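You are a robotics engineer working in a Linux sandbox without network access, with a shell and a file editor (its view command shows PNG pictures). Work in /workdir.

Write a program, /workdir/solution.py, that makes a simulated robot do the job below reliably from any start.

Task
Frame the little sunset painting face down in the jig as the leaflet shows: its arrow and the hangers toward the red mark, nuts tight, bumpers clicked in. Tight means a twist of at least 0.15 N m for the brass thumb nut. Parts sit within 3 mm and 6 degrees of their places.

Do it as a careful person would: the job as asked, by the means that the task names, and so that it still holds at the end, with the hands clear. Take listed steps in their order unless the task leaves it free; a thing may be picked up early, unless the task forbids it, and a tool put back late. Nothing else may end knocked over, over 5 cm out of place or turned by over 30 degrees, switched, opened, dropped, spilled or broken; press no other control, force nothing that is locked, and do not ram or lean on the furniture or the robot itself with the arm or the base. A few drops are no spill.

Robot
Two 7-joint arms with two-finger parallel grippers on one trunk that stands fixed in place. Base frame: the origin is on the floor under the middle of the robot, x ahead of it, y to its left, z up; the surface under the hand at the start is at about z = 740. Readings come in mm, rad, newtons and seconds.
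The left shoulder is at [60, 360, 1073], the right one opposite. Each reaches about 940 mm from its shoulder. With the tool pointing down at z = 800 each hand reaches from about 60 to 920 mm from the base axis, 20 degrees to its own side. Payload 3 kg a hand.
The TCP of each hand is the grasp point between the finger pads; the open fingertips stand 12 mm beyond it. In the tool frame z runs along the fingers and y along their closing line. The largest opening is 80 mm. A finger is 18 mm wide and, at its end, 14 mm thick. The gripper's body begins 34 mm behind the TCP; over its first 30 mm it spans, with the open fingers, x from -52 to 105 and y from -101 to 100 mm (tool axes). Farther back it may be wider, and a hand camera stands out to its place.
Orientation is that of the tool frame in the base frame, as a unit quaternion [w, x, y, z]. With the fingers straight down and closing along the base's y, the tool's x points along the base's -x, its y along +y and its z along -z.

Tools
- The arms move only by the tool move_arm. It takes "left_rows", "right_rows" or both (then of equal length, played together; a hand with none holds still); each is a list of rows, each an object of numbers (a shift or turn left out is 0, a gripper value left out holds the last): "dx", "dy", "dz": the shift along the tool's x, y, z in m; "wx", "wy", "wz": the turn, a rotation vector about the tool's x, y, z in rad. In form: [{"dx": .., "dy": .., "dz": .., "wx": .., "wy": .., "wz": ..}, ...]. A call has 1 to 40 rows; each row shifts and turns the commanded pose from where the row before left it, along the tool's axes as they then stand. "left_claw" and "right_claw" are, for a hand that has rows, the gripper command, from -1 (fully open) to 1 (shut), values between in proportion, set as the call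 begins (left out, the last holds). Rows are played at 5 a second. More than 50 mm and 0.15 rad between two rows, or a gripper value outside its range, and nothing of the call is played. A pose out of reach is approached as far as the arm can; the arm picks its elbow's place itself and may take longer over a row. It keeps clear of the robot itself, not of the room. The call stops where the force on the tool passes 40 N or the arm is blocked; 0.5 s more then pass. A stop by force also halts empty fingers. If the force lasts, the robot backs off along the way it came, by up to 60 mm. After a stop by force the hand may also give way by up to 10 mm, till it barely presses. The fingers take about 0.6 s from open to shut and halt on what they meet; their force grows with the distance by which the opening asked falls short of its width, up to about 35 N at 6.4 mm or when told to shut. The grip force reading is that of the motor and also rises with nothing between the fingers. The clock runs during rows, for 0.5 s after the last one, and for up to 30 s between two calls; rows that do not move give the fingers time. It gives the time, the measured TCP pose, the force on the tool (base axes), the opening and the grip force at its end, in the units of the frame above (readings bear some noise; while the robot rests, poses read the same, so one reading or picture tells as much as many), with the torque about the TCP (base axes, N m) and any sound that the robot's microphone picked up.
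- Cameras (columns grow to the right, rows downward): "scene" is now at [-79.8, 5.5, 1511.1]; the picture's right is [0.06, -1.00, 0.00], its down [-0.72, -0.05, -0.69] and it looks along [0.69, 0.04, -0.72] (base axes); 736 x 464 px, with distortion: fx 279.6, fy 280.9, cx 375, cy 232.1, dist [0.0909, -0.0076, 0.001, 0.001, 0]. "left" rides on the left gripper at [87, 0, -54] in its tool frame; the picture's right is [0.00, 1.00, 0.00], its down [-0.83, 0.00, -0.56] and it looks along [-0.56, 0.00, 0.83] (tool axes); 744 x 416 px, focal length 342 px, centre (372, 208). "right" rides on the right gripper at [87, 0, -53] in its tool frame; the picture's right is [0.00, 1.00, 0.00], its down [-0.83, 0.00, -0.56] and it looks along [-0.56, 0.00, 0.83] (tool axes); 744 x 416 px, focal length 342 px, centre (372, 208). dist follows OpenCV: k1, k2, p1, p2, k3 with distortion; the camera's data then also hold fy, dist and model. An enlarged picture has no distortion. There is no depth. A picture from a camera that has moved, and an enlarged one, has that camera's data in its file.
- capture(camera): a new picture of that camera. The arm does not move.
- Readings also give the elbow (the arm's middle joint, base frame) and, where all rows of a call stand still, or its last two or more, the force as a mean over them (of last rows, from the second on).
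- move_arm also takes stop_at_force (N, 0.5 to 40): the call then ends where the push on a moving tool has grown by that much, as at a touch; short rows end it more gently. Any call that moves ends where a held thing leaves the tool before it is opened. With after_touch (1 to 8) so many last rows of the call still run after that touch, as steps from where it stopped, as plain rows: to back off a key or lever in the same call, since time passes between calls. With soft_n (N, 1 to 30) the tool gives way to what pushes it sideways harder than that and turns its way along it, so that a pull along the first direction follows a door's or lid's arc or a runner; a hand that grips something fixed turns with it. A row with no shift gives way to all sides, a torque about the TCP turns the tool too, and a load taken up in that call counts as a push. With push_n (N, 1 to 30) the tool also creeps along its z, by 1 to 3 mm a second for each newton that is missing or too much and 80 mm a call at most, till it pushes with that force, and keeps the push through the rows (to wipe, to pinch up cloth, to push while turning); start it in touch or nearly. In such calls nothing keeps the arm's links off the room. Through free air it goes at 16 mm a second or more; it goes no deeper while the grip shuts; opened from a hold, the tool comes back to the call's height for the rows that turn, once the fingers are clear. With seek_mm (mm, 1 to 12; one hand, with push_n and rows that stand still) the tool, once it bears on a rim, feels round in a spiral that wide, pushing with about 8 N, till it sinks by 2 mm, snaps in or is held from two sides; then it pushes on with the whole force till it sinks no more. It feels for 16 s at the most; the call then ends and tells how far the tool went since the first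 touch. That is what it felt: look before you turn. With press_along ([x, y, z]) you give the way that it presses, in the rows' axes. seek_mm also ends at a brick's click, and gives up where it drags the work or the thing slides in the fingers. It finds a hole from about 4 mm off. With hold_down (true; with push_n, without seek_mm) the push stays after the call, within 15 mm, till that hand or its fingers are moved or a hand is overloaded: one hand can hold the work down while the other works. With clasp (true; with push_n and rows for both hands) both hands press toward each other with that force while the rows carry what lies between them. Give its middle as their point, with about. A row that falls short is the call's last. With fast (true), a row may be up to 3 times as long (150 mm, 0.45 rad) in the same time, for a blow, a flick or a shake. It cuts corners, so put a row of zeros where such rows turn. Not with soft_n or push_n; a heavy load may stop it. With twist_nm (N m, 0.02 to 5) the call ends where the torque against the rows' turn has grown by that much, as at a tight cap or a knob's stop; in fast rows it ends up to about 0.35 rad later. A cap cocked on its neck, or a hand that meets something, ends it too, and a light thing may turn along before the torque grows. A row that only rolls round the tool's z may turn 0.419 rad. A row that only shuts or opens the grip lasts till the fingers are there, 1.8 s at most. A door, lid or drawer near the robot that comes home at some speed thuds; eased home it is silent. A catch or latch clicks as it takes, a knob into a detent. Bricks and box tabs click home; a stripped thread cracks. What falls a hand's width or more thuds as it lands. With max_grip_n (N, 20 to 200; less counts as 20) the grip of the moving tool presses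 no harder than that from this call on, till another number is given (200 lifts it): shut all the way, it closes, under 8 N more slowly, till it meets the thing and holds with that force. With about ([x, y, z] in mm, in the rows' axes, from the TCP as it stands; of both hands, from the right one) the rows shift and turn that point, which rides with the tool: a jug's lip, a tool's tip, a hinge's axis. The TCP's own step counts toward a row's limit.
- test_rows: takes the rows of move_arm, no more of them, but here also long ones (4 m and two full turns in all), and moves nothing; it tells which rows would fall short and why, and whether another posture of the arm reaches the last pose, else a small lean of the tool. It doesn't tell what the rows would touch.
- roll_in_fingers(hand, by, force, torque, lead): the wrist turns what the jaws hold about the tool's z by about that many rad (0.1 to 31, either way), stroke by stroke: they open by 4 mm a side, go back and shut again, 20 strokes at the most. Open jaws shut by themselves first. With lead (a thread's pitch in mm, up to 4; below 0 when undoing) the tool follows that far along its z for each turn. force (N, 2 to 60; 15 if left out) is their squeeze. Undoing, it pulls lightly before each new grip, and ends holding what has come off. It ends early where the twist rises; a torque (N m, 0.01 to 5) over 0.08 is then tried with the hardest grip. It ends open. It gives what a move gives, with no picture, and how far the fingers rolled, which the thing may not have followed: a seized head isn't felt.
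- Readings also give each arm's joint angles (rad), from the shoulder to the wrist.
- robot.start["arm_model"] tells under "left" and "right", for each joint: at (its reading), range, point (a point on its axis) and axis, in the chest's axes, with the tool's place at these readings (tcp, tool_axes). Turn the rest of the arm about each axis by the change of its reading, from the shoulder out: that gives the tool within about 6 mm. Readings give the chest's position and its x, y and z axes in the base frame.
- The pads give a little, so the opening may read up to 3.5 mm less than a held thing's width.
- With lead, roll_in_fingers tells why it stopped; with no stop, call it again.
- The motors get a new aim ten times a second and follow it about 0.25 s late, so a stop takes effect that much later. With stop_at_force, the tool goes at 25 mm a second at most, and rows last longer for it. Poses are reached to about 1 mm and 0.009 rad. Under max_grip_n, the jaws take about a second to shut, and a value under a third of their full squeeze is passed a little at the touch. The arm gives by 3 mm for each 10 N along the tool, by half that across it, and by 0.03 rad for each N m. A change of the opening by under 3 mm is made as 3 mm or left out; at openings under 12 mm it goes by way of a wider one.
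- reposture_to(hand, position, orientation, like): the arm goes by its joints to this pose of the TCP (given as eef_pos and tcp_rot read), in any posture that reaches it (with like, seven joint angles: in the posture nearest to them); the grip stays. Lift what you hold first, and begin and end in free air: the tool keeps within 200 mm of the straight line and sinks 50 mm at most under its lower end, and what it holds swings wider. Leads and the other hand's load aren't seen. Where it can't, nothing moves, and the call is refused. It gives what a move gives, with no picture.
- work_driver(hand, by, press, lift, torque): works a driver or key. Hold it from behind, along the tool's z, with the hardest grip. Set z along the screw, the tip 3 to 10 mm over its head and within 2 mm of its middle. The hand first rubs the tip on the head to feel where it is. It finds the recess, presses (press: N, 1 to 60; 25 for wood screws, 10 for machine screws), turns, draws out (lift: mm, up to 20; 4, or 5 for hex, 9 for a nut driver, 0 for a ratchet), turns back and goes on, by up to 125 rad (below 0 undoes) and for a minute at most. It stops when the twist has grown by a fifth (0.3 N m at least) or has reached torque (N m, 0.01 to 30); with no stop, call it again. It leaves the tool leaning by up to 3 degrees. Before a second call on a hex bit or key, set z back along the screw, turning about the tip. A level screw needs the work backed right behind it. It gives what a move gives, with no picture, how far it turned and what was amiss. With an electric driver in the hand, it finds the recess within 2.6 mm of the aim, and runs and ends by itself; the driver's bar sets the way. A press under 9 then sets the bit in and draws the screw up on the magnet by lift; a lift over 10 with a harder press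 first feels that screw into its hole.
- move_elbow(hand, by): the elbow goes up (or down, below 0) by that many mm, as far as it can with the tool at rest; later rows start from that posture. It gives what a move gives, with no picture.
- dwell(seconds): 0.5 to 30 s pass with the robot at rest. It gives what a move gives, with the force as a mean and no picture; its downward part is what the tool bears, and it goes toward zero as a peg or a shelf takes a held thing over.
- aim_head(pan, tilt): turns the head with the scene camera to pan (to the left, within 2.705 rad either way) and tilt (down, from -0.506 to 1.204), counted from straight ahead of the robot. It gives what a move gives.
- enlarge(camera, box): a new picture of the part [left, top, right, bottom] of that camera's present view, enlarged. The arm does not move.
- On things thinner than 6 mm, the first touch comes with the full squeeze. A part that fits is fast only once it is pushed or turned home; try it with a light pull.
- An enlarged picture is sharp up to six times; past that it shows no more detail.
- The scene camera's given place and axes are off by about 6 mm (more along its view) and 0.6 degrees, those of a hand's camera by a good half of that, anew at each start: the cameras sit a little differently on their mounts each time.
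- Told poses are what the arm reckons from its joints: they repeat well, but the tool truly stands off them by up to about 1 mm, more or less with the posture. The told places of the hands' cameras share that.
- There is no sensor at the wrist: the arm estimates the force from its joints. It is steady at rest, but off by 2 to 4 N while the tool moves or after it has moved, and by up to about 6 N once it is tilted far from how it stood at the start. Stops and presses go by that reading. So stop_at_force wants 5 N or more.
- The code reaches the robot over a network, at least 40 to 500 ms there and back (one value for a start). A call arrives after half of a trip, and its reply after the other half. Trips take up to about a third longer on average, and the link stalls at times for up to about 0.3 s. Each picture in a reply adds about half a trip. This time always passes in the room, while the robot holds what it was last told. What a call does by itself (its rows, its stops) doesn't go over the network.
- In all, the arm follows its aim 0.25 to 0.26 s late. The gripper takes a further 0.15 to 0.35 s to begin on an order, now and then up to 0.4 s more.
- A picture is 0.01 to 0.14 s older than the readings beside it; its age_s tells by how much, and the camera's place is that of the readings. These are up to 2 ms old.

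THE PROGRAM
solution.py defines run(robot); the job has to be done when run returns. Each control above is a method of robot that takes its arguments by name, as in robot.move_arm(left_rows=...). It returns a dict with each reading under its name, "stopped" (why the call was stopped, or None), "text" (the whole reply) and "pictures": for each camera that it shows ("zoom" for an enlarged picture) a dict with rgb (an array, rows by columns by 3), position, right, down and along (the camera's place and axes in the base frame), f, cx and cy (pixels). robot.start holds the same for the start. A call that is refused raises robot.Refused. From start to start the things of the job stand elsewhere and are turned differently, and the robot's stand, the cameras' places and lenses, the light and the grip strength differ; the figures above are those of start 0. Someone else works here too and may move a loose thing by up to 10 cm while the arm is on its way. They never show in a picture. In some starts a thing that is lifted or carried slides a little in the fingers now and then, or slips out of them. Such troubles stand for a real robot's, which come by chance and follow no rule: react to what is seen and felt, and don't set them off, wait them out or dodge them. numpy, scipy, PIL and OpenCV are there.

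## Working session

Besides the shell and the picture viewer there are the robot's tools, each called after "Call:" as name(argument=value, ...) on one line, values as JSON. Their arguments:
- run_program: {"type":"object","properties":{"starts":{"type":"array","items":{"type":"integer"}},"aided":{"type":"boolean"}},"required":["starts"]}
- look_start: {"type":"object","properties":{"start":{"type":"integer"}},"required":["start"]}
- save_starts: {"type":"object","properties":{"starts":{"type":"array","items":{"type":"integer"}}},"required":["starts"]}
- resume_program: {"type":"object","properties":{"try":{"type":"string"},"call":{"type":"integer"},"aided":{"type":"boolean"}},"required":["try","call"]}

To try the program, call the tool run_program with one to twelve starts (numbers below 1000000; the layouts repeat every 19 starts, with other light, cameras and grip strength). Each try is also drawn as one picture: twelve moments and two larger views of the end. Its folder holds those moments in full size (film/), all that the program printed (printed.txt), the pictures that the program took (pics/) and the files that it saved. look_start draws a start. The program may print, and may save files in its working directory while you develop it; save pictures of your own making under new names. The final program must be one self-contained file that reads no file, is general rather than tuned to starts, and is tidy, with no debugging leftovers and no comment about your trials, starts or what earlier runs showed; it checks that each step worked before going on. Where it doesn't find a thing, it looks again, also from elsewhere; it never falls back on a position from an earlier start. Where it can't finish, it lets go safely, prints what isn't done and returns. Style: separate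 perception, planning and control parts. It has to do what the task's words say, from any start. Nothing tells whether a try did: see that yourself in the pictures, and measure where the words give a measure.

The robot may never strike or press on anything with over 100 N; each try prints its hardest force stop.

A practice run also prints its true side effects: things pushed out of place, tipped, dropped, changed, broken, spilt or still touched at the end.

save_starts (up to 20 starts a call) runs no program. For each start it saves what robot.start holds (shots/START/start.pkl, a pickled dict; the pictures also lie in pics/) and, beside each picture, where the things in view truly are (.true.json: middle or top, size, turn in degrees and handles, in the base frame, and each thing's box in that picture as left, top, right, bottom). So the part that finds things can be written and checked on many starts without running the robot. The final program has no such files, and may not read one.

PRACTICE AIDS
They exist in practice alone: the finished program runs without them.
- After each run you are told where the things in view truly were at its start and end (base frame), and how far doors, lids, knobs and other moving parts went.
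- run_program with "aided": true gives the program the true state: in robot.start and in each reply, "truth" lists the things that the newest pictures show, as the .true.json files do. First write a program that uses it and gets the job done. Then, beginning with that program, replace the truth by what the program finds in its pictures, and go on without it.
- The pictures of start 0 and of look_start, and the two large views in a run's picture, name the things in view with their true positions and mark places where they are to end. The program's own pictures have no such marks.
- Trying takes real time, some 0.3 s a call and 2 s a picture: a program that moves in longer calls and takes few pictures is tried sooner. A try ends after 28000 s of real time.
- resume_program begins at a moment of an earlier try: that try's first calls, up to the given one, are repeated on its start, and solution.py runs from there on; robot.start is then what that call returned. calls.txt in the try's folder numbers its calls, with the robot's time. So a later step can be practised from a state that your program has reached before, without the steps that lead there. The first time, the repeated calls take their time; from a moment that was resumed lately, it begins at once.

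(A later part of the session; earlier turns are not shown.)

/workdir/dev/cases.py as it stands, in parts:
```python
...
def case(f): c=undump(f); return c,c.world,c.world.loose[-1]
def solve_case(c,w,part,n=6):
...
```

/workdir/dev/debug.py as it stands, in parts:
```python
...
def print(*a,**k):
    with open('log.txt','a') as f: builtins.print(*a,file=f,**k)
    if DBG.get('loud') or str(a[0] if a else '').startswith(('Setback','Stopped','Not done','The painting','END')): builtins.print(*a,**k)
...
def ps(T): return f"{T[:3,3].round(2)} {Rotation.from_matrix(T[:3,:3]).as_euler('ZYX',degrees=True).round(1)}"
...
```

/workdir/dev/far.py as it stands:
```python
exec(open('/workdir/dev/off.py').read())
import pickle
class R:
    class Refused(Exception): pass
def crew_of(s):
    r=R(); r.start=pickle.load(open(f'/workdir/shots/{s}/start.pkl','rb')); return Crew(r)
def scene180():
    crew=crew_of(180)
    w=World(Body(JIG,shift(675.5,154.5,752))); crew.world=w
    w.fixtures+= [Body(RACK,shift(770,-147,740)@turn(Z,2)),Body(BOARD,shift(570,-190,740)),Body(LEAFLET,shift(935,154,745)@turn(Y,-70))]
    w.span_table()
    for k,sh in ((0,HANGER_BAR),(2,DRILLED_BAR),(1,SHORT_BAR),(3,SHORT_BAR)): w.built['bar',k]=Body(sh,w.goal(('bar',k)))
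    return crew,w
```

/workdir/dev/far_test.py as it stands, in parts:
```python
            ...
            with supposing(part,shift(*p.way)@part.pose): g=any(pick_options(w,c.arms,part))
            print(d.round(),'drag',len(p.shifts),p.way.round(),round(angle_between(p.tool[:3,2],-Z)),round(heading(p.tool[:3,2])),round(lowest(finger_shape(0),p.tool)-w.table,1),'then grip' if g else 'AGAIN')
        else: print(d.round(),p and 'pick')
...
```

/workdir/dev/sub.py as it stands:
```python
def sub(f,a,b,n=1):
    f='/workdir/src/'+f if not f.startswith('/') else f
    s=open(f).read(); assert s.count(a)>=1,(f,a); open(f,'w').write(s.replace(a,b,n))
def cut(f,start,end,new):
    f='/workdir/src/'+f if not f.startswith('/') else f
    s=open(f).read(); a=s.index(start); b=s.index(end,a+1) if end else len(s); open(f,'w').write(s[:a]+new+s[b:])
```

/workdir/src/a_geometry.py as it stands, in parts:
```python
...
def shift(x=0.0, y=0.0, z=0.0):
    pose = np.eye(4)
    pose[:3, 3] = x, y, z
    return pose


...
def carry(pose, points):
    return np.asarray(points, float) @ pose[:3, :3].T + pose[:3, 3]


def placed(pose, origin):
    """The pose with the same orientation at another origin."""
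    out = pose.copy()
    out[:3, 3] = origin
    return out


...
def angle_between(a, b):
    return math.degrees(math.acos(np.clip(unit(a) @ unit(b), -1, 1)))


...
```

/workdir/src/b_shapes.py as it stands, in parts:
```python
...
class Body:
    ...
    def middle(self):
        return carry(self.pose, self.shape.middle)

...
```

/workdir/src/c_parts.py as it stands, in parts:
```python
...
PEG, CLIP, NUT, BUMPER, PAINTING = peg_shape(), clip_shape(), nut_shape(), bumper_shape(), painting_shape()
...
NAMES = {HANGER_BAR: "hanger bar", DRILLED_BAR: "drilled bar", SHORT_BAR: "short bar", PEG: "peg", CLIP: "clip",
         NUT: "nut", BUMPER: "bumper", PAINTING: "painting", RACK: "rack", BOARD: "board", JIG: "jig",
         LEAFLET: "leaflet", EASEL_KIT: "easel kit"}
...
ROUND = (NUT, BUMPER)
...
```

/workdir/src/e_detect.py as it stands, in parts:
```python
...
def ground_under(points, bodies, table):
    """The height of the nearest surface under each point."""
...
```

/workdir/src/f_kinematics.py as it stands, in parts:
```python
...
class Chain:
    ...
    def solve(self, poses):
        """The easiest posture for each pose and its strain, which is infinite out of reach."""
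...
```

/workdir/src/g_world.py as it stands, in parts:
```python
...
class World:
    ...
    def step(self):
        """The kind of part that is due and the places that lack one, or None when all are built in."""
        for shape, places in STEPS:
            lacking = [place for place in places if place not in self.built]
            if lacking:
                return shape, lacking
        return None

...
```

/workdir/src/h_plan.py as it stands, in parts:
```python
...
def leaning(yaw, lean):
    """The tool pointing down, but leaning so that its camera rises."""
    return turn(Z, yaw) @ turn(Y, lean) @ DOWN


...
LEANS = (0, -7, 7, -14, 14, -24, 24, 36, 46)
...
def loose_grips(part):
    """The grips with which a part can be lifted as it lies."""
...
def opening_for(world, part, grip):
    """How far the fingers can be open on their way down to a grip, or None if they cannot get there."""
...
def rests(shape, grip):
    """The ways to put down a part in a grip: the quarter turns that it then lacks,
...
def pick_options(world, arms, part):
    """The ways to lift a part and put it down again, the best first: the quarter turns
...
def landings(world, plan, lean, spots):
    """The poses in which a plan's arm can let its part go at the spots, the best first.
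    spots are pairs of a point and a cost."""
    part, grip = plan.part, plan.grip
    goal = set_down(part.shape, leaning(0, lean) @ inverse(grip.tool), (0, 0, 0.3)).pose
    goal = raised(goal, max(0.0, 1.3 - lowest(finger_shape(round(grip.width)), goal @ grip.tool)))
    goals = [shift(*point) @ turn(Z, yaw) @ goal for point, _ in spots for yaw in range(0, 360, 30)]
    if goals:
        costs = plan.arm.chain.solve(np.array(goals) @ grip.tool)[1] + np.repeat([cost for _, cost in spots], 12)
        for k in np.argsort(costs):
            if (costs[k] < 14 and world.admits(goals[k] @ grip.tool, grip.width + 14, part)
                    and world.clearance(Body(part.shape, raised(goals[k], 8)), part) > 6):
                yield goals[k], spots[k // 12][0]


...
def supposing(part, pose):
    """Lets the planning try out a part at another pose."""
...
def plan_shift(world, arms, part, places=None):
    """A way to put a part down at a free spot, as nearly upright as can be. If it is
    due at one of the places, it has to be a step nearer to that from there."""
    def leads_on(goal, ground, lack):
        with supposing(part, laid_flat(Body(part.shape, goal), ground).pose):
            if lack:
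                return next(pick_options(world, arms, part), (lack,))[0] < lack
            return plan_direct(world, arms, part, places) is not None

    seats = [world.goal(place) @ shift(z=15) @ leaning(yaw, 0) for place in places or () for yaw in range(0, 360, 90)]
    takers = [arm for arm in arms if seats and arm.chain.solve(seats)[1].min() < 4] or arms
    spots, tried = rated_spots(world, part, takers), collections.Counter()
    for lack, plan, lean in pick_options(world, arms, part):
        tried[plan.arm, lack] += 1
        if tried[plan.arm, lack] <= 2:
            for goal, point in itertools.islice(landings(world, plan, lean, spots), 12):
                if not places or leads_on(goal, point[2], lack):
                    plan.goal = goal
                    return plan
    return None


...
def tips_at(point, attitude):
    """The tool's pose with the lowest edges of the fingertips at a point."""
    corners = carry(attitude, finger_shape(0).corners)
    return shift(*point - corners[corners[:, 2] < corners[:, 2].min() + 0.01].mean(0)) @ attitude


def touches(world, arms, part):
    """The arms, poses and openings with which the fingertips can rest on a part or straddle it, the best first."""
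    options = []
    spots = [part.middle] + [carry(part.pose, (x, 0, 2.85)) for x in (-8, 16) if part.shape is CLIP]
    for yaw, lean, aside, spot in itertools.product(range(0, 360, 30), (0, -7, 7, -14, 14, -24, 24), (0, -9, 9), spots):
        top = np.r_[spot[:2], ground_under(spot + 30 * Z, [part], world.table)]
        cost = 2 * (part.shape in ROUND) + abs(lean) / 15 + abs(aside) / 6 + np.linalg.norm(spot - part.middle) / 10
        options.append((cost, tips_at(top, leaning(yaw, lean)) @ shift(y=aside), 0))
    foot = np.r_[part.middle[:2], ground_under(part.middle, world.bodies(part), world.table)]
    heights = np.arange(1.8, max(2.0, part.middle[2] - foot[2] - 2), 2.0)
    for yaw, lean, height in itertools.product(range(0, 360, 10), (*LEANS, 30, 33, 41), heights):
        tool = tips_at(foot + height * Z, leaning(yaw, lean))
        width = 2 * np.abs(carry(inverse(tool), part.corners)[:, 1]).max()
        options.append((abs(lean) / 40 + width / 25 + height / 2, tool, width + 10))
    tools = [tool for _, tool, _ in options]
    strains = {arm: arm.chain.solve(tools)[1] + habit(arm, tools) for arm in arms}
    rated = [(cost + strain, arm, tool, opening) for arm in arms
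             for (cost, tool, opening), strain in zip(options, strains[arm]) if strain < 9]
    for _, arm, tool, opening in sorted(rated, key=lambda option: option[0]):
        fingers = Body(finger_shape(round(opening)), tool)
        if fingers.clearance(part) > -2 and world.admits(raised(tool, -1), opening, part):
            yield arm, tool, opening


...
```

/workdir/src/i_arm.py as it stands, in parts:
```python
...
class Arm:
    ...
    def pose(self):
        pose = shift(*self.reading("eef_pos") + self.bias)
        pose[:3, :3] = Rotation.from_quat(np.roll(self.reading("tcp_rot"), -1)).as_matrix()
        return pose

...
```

```bash
cd /workdir && cat > /tmp/t4.py <<'E'
exec(open('/workdir/dev/cases.py').read())
c,w,part=case('/workdir/dev/cases/c1_247.pkl'); arms=c.arms; places=w.step()[1]
print(ps(part.pose),w.table)
for pos in ((639,-71),(613,-101),(601,323),(665,323),(597,383)):
  with supposing(part,placed(part.pose,(*pos,part.pose[2,3]))):
    grips=loose_grips(part); n=collections.Counter()
    for g in grips:
        L=[l for l,_,_ in rests(NUT,g)]
        if L and min(L)<2:
            t=part.pose@g.tool
            s=min(a.chain.solve([t])[1][0] for a in arms)
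            n[round(angle_between(t[:3,2],-Z)),bool(s<9),bool(opening_for(w,part,g))]+=1
    print(pos,dict(n), next(pick_options(w,arms,part))[0])
print(solve_case(c,w,part,3))
E
OMP_NUM_THREADS=1 python3 /tmp/t4.py | sed 's/np.float64//g'
```

```text
[638.87 -70.65 751.06] [155.6   0.  180. ] 740.0576953831915
(639, -71) {(46, True, False): 11, (46, False, False): 1} 2
(613, -101) {(46, True, False): 12} 2
(601, 323) {(46, True, True): 5, (46, True, False): 6, (46, False, False): 1} 1
(665, 323) {(46, True, True): 6, (46, True, False): 5, (46, False, False): 1} 1
(597, 383) {(46, True, True): 11, (46, False, True): 1} 1
['drag[-19.  -5.]', 'pinch[20.  0.]', 'pinch[20.  0.]']
```

```bash
cd /workdir && python3 - <<'E'
exec(open('/workdir/dev/sub.py').read())
sub('h_plan.py','''    """The poses in which a plan's arm can let its part go at the spots, the best first.
    spots are pairs of a point and a cost."""''','''    """The poses in which a plan's arm can let its part go at the spots, the best first, though
    not all of one spot's in a row. spots are pairs of a point and a cost."""''')
sub('h_plan.py','''        for k in np.argsort(costs):
            if (costs[k] < 14 and''','''        ranks = costs.reshape(-1, 12).argsort().argsort().ravel()
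        for k in np.argsort(costs + 0.2 * ranks):
            if (costs[k] < 14 and''')
sub('h_plan.py','itertools.islice(landings(world, plan, lean, spots), 12)','itertools.islice(landings(world, plan, lean, spots), 30)')
sub('h_plan.py','''    spots = [part.middle] + [carry(part.pose, (x, 0, 2.85)) for x in (-8, 16) if part.shape is CLIP]
    for yaw, lean, aside, spot in itertools.product(range(0, 360, 30), (0, -7, 7, -14, 14, -24, 24), (0, -9, 9), spots):
        top = np.r_[spot[:2], ground_under(spot + 30 * Z, [part], world.table)]
        cost = 2 * (part.shape in ROUND) + abs(lean) / 15 + abs(aside) / 6 + np.linalg.norm(spot - part.middle) / 10
        options.append((cost, tips_at(top, leaning(yaw, lean)) @ shift(y=aside), 0))
''','''    ends = {CLIP: [(-8, 0, 2.85), (16, 0, 2.85)], PEG: [(-8, 0, 0), (8, 0, 0)]}.get(part.shape, [])
    slants = [(lean, 0) for lean in (0, -7, 7, -14, 14, -24, 24)] + [(0, -5), (0, 5)]
    for spot in [part.middle] + [carry(part.pose, end) for end in ends]:
        top = np.r_[spot[:2], ground_under(spot + 30 * Z, [part], world.table)]
        basic = 2 * (part.shape in ROUND) + np.linalg.norm(spot - part.middle) / 10
        options += [(basic + abs(lean) / 15 + abs(aside) / 6 + abs(ahead) / 2,
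                     tips_at(top, leaning(yaw, lean)) @ shift(ahead, aside), 0)
                    for yaw, (lean, ahead), aside in itertools.product(range(0, 360, 15), slants, (0, -9, 9))]
''')
E
cat > /tmp/t5.py <<'E'
exec(open('/workdir/dev/cases.py').read())
for f in sorted(glob.glob('/workdir/dev/cases/c*.pkl')):
    c,w,part=case(f); t0=time.time(); m=part.middle.round()
    print(os.path.basename(f),NAMES[part.shape],m,[round(np.linalg.norm((part.middle-a.chain.points[0])[:2])) for a in c.arms],solve_case(c,w,part),round(time.time()-t0),flush=True)
E
OMP_NUM_THREADS=1 python3 /tmp/t5.py
```

```text
c1_027.pkl peg [886.  91. 747.] [868, 941] ['NONE'] 3
c1_087.pkl nut [ 951. -243.  751.] [1076, 899] ['NONE'] 3
c1_109.pkl bumper [ 977. -229.  749.] [1090, 927] ['NONE'] 3
c1_129.pkl clip [890.  42. 743.] [889, 922] ['NONE'] 6
c1_157.pkl peg [ 887. -304.  746.] [1060, 828] ['drag[-14. -53.]', 'drag[-77. -21.]', 'shift', 'seat'] 11
c1_194.pkl peg [ 536. -252.  752.] [775, 488] ['NONE'] 6
c1_247.pkl nut [639. -71. 746.] [721, 647] ['shift', 'shift', 'shift', 'seat'] 5
c1_260.pkl peg [ 795. -250.  746.] [955, 743] ['drag[-25. -25.]', 'seat'] 5
c1_264.pkl nut [893. -12. 745.] [913, 903] ['NONE'] 2
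c1_295.pkl peg [889.  18. 746.] [897, 911] ['NONE'] 3
c1_302.pkl peg [888.  25. 746.] [893, 913] ['NONE'] 3
c1_331.pkl nut [869.   2. 746.] [885, 886] ['NONE'] 2
c1_357.pkl peg [ 672. -266.  751.] [876, 620] ['NONE'] 5
c1_387.pkl peg [606. -48. 747.] [681, 629] ['drag[ 9. 34.]', 'seat'] 7
c2_028.pkl peg [ 707. -219.  747.] [868, 662] ['drag[18. 30.]', 'shift', 'shift', 'seat'] 8
c2_060.pkl clip [888. -17. 746.] [910, 897] ['NONE'] 2
c2_136.pkl peg [888.  95. 746.] [869, 945] ['NONE'] 3
c2_141.pkl peg [436.  -3. 751.] [522, 518] ['NONE'] 5Traceback (most recent call last):
  File "/tmp/t5.py", line 4, in <module>
    print(os.path.basename(f),NAMES[part.shape],m,[round(np.linalg.norm((part.middle-a.chain.points[0])[:2])) for a in c.arms],solve_case(c,w,part),round(time.time()-t0),flush=True)
                                                                                                                               ~~~~~~~~~~^^^^^^^^^^
  File "<string>", line 18, in solve_case
  File "/workdir/src/h_plan.py", line 342, in plan_for
    raise Setback(f"neither hand gets at the {NAMES[parts[0].shape]}", parts[0].middle)
          ~~~~~~~^^^^^^^^^^^^^^^^^^^^^^^^^^^^^^^^^^^^^^^^^^^^^^^^^^^^^^^^^^^^^^^^^^^^^^
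  File "/workdir/dev/debug.py", line 74, in _sb
    if DBG['sb']==DBG.get('maxsb',14): raise Stuck('DEV setback cap: '+message)
                                       ^^^^^^^^^^^^^^^^^^^^^^^^^^^^^^^^^^^^^^^^
Stuck: DEV setback cap: neither hand gets at the peg
```

```bash
cd /workdir && echo "DBG['maxsb']=-1" >> dev/far.py && python3 - <<'E'
exec(open('/workdir/dev/sub.py').read())
sub('h_plan.py','''    slants = [(lean, 0) for lean in (0, -7, 7, -14, 14, -24, 24)] + [(0, -5), (0, 5)]
''','''    leans = (*LEANS, 30, 33, 41)
    slants = [(lean, 0) for lean in leans] + [(0, -5), (0, 5)]
''')
sub('h_plan.py','itertools.product(range(0, 360, 10), (*LEANS, 30, 33, 41), heights)','itertools.product(range(0, 360, 10), leans, heights)')
E
OMP_NUM_THREADS=1 python3 /tmp/t5.py; tail -2 /tmp/ps2.txt
```

```text
c1_027.pkl peg [886.  91. 747.] [868, 941] ['NONE'] 4
c1_087.pkl nut [ 951. -243.  751.] [1076, 899] ['drag[-93.  59.]', 'shift', 'shift', 'seat'] 7
c1_109.pkl bumper [ 977. -229.  749.] [1090, 927] ['NONE'] 3
c1_129.pkl clip [890.  42. 743.] [889, 922] ['drag[-106.  -28.]', 'seat'] 4
c1_157.pkl peg [ 887. -304.  746.] [1060, 828] ['drag[-14. -53.]', 'drag[-77. -21.]', 'shift', 'seat'] 13
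c1_194.pkl peg [ 536. -252.  752.] [775, 488] ['NONE'] 8
c1_247.pkl nut [639. -71. 746.] [721, 647] ['shift', 'shift', 'shift', 'seat'] 6
c1_260.pkl peg [ 795. -250.  746.] [955, 743] ['drag[-25. -25.]', 'seat'] 6
c1_264.pkl nut [893. -12. 745.] [913, 903] ['NONE'] 2
c1_295.pkl peg [889.  18. 746.] [897, 911] ['drag[-28. 106.]', 'shift', 'shift', 'seat'] 8
c1_302.pkl peg [888.  25. 746.] [893, 913] ['drag[-28. 106.]', 'shift', 'shift', 'seat'] 8
c1_331.pkl nut [869.   2. 746.] [885, 886] ['drag[-78. -78.]', 'seat'] 4
c1_357.pkl peg [ 672. -266.  751.] [876, 620] ['NONE'] 7
c1_387.pkl peg [606. -48. 747.] [681, 629] ['drag[ 9. 34.]', 'seat'] 9
c2_028.pkl peg [ 707. -219.  747.] [868, 662] ['drag[18. 30.]', 'shift', 'shift', 'seat'] 8
c2_060.pkl clip [888. -17. 746.] [910, 897] ['NONE'] 3
c2_136.pkl peg [888.  95. 746.] [869, 945] ['NONE'] 4
c2_141.pkl peg [436.  -3. 751.] [522, 518] ['NONE'] 5
c2_170.pkl peg [810. -28. 746.] [845, 821] ['NONE'] 5
c2_215.pkl peg [ 464. -160.  746.] [658, 450] ['drag[-35.   0.]', 'seat'] 5
354 055_start169 nut [ 587. -241.  750.] 1 ['shift', 'shift', 'shift', 'seat'] 18
355 055_start168 bumper [ 583. -217.  747.] 1 ['shift', 'shift', 'seat'] 5
```

```bash
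cd /workdir && pkill -f plan_stress; sed -i "s/'drag',len(p.shifts),/'pinch' if p.opening else 'TOP',len(p.shifts),/" dev/far_test.py; (OMP_NUM_THREADS=1 timeout 3400 python3 dev/plan_stress.py 1 400 > /tmp/ps1b.txt 2>&1 &); OMP_NUM_THREADS=1 python3 dev/far_test.py 3 14; OMP_NUM_THREADS=1 python3 dev/far_test.py 12 16
```

```text
[ 0.  3. -0.] pinch 3 [-40. -69.   0.] 36 0 3.8 then grip
[-1.  0. -1.] pinch 3 [ -28. -106.    0.] 41 -10 1.8 then grip
[-1. -0. -1.] pinch 3 [-78. -78.   0.] 33 10 3.8 then grip
[-1. -0.  1.] pinch 3 [-78. -78.   0.] 33 10 3.8 then grip
[-2.  3.  0.] pinch 3 [-40. -69.   0.] 36 0 3.8 then grip
[ 3. -3.  0.] pinch 3 [-40. -69.   0.] 36 0 3.8 then grip
[ 1. -1.  0.] TOP 1 [-27.  48.   0.] 36 15 14.4 AGAIN
[2. 1. 0.] pinch 3 [-39. -39.   0.] 36 20 3.8 AGAIN
[2. 2. 1.] pinch 3 [ -28. -106.    0.] 41 0 1.8 then grip
[ 1.  2. -0.] pinch 3 [-40. -69.   0.] 36 0 3.8 then grip
[-2. -0.  1.] pinch 3 [-78. -78.   0.] 33 10 3.8 then grip
[3. 2. 1.] pinch 3 [ -28. -106.    0.] 41 0 1.8 AGAIN
[ 2. -3.  0.] pinch 3 [-40. -69.   0.] 36 0 3.8 then grip
[-2. -1. -1.] pinch 3 [-78. -78.   0.] 33 10 3.8 then grip
14 of 14 3.4 s each
[ 0. 11. -0.] pinch 3 [ -28. -106.    0.] 41 0 3.8 then grip
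[-2.  1. -1.] pinch 3 [-78. -78.   0.] 33 10 3.8 then grip
[-5. -1. -1.] pinch 3 [-78. -78.   0.] 33 10 3.8 then grip
[-5. -0.  1.] pinch 3 [-78. -78.   0.] 46 50 3.8 then grip
[-8. 11.  0.] pinch 3 [ -28. -106.    0.] 36 0 1.8 then grip
[ 10. -11.   0.] pinch 3 [ -28. -106.    0.] 46 -10 1.8 then grip
[ 2. -6.  0.] pinch 3 [-40. -69.   0.] 41 -10 3.8 AGAIN
[8. 4. 0.] pinch 3 [ -28. -106.    0.] 46 0 1.8 then grip
[9. 9. 1.] TOP 1 [-52.  17.   0.] 41 0 14.5 AGAIN
[ 5.  8. -0.] pinch 3 [ -28. -106.    0.] 46 0 3.8 then grip
[-8. -0.  1.] pinch 3 [-78. -78.   0.] 30 10 1.8 then grip
[10.  8.  1.] TOP 1 [ -19. -108.    0.] 41 15 14.5 then grip
[  8. -10.   0.] pinch 3 [ -28. -106.    0.] 46 -10 1.8 then grip
[-8. -2. -1.] pinch 3 [-78. -78.   0.] 30 10 1.8 then grip
[-3.  5.  0.] pinch 3 [-78. -78.   0.] 33 10 3.8 then grip
[-4.  1. -0.] pinch 3 [-78. -78.   0.] 33 10 3.8 then grip
16 of 16 3.3 s each
```

```bash
cd /workdir; ls; ps aux | grep -v grep | grep python; tail -30 /tmp/ps1b.txt; echo ----; tail -22 /tmp/ps1.txt
```

```text
dev
old
pics
runs
shots
solution.py
src
start0
survey.py
survey.txt
372 053_start160 bumper [ 430. -207.  757.] 0 ['seat'] 0
373 053_start162 clip [547. -55. 746.] 2 ['shift', 'shift', 'shift', 'seat'] 4
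374 053_start146 clip [759. 515. 743.] 0 ['seat'] 0
375 053_start146 bumper [ 621. -266.  757.] 0 ['seat'] 0
376 055_start172 nut [ 553. -286.  759.] 1 ['shift', 'seat'] 2
377 053_start157 bumper [ 370. -281.  748.] 1 ['shift', 'shift', 'seat'] 3
378 053_start146 clip [769. 395. 743.] 0 ['seat'] 0
379 055_start178 peg [535.  -4. 750.] 1 ['shift', 'shift', 'seat'] 3
380 055_start178 clip [457. -91. 751.] 0 ['seat'] 0
381 055_start173 nut [860.  14. 751.] 1 ['shift', 'shift', 'seat'] 4
382 053_start162 clip [527. 353. 747.] 1 ['shift', 'seat'] 1
383 055_start174 bumper [ 440. -354.  750.] 0 ['seat'] 0
384 055_start169 clip [763.  -9. 743.] 0 ['seat'] 0
385 053_start156 bumper [ 411. -416.  757.] 0 ['seat'] 0
386 055_start178 clip [334. -67. 746.] 1 ['shift', 'shift', 'seat'] 2
387 055_start168 peg [606. -48. 747.] 0 ['drag', 'seat'] 9
388 055_start174 nut [676. -91. 747.] 0 ['seat'] 0
389 055_start177 bumper [ 729. -458.  748.] 1 ['shift', 'seat'] 2
390 055_start176 nut [726. 118. 751.] 1 ['shift', 'shift', 'seat'] 3
391 055_start175 bumper [ 363. -415.  756.] 0 ['seat'] 0
392 055_start173 clip [ 574. -123.  756.] 1 ['shift', 'seat'] 1
393 055_start176 peg [397. 128. 746.] 1 ['shift', 'seat'] 1
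394 055_start178 nut [434. -72. 759.] 1 ['shift', 'seat'] 2
395 053_start158 clip [ 576. -384.  756.] 1 ['shift', 'shift', 'seat'] 3
396 055_start169 nut [ 480. -105.  754.] 0 ['seat'] 0
397 053_start166 clip [ 723. -354.  745.] 2 ['shift', 'shift', 'shift', 'seat'] 4
398 055_start175 nut [ 294. -234.  745.] 0 ['shift', 'seat'] 2
399 055_start170 clip [ 546. -259.  753.] 2 ['shift', 'shift', 'seat'] 2
400 055_start178 clip [348. -57. 742.] 0 ['seat'] 0
Counter({'seat': 395, 'NONE': 5})
----
055_start178 clip [457. -91. 751.] 0 ['seat'] 0
055_start173 nut [860.  14. 751.] 1 ['shift', 'shift', 'seat'] 4
053_start162 clip [527. 353. 747.] 1 ['shift', 'seat'] 1
055_start174 bumper [ 440. -354.  750.] 0 ['seat'] 0
055_start169 clip [763.  -9. 743.] 0 ['seat'] 0
053_start156 bumper [ 411. -416.  757.] 0 ['seat'] 0
055_start178 clip [334. -67. 746.] 1 ['shift', 'shift', 'seat'] 3
055_start168 peg [606. -48. 747.] 0 ['NONE'] 4
055_start174 nut [676. -91. 747.] 0 ['seat'] 0
055_start177 bumper [ 729. -458.  748.] 1 ['shift', 'seat'] 2
055_start176 nut [726. 118. 751.] 1 ['shift', 'shift', 'seat'] 3
055_start175 bumper [ 363. -415.  756.] 0 ['seat'] 0
055_start173 clip [ 574. -123.  756.] 1 ['shift', 'seat'] 1
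055_start176 peg [397. 128. 746.] 1 ['shift', 'seat'] 1
055_start178 nut [434. -72. 759.] 1 ['shift', 'seat'] 2
053_start158 clip [ 576. -384.  756.] 1 ['shift', 'shift', 'seat'] 3
055_start169 nut [ 480. -105.  754.] 0 ['seat'] 0
053_start166 clip [ 723. -354.  745.] 2 ['shift', 'shift', 'shift', 'seat'] 4
055_start175 nut [ 294. -234.  745.] 0 ['shift', 'seat'] 2
055_start170 clip [ 546. -259.  753.] 2 ['shift', 'shift', 'seat'] 2
055_start178 clip [348. -57. 742.] 0 ['seat'] 0
Counter({'seat': 386, 'NONE': 13, 'drag': 1})
```

```bash
cd /workdir; cat dev/build.sh; echo ----; ls old old/src_060; echo ----; ls runs | tail -16; echo ----; ls runs/060_start190; echo ----; find old runs/060_* runs/061_* runs/062_* -maxdepth 2 -name '*.py' -size +50k -exec md5sum {} +; echo "src_060 joined:"; cat old/src_060/[a-m]_*.py | md5sum; md5sum solution.py
```

```text
#!/bin/bash
# build.sh [extra files]: concatenates src parts (+ dev extras) into solution.py
cd /workdir; cat src/[a-z]_*.py "$@" > solution.py; python3 -c "import ast;ast.parse(open('solution.py').read())"; wc -l solution.py
----
old:
src_043
src_044b
src_051
src_052
src_055
src_060
src_ctx2

old/src_060:
a_geometry.py
b_shapes.py
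c_parts.py
d_fit.py
e_detect.py
f_kinematics.py
g_world.py
h_plan.py
i_arm.py
j_crew.py
k_look.py
l_skills.py
m_job.py
----
057_start175
058_start175
059_start175
060_start179
060_start180
060_start181
060_start182
060_start183
060_start184
060_start185
060_start186
060_start187
060_start188
060_start189
060_start190
062_start161
----
calls.txt
film
film.png
pics
printed.txt
solution.py
----
cde9f6d7039f73cd9b1aeab687aaa128  runs/060_start179/solution.py
cde9f6d7039f73cd9b1aeab687aaa128  runs/060_start180/solution.py
cde9f6d7039f73cd9b1aeab687aaa128  runs/060_start181/solution.py
cde9f6d7039f73cd9b1aeab687aaa128  runs/060_start182/solution.py
cde9f6d7039f73cd9b1aeab687aaa128  runs/060_start183/solution.py
cde9f6d7039f73cd9b1aeab687aaa128  runs/060_start184/solution.py
cde9f6d7039f73cd9b1aeab687aaa128  runs/060_start185/solution.py
cde9f6d7039f73cd9b1aeab687aaa128  runs/060_start186/solution.py
cde9f6d7039f73cd9b1aeab687aaa128  runs/060_start187/solution.py
cde9f6d7039f73cd9b1aeab687aaa128  runs/060_start188/solution.py
cde9f6d7039f73cd9b1aeab687aaa128  runs/060_start189/solution.py
cde9f6d7039f73cd9b1aeab687aaa128  runs/060_start190/solution.py
15a635bf9efb17dc60744c722b0651f5  runs/062_start161/solution.py
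src_060 joined:
cde9f6d7039f73cd9b1aeab687aaa128  -
15a635bf9efb17dc60744c722b0651f5  solution.pyfind: ‘runs/061_*’: No such file or directory
```

```bash
cd /workdir; cp runs/060_start190/solution.py solution.py; md5sum solution.py; wc -l solution.py; python3 -c "import ast;ast.parse(open('solution.py').read());print('parses')"; grep -nE "^(import|from) " solution.py; echo "file access / aids:"; grep -nE "\bopen\(|pickle|imwrite|imread|np\.(load|save)|truth" solution.py; echo ----; for s in $(seq 179 190); do echo "== $s"; tail -4 runs/060_start$s/printed.txt; done
```

```text
cde9f6d7039f73cd9b1aeab687aaa128  solution.py
3068 solution.py
parses
10:import collections
11:import contextlib
12:import copy
13:import functools
14:import itertools
15:import math
16:from dataclasses import dataclass, field
18:import cv2
19:import numpy as np
20:from scipy import ndimage
21:from scipy.spatial import ConvexHull
22:from scipy.spatial.transform import Rotation
file access / aids:
----
== 179
The painting is framed.
== 180
Setback: neither hand gets at the bumper.
Setback: neither hand gets at the bumper.
Stopped: neither hand gets at the bumper.
Not done: bumper not in place (1).
== 181
The painting is framed.
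== 182
Setback: the hanger bar is not where it was.
Setback: the short bar slipped out of the fingers.
The painting is framed.
== 183
Setback: something is in the way of the peg.
The painting is framed.
== 184
Setback: the nut slipped out of the fingers.
Setback: the nut slipped out of the fingers.
Setback: the nut is not where it was.
The painting is framed.
== 185
The painting is framed.
== 186
Setback: the nut slipped out of the fingers.
The painting is framed.
== 187
Setback: the drilled bar is not in its place.
The painting is framed.
== 188
The painting is framed.
== 189
Setback: the nut is not where it was.
The painting is framed.
== 190
Setback: the bumper slipped out of the fingers.
Setback: the bumper is not where it was.
Setback: the bumper is not where it was.
The painting is framed.
```

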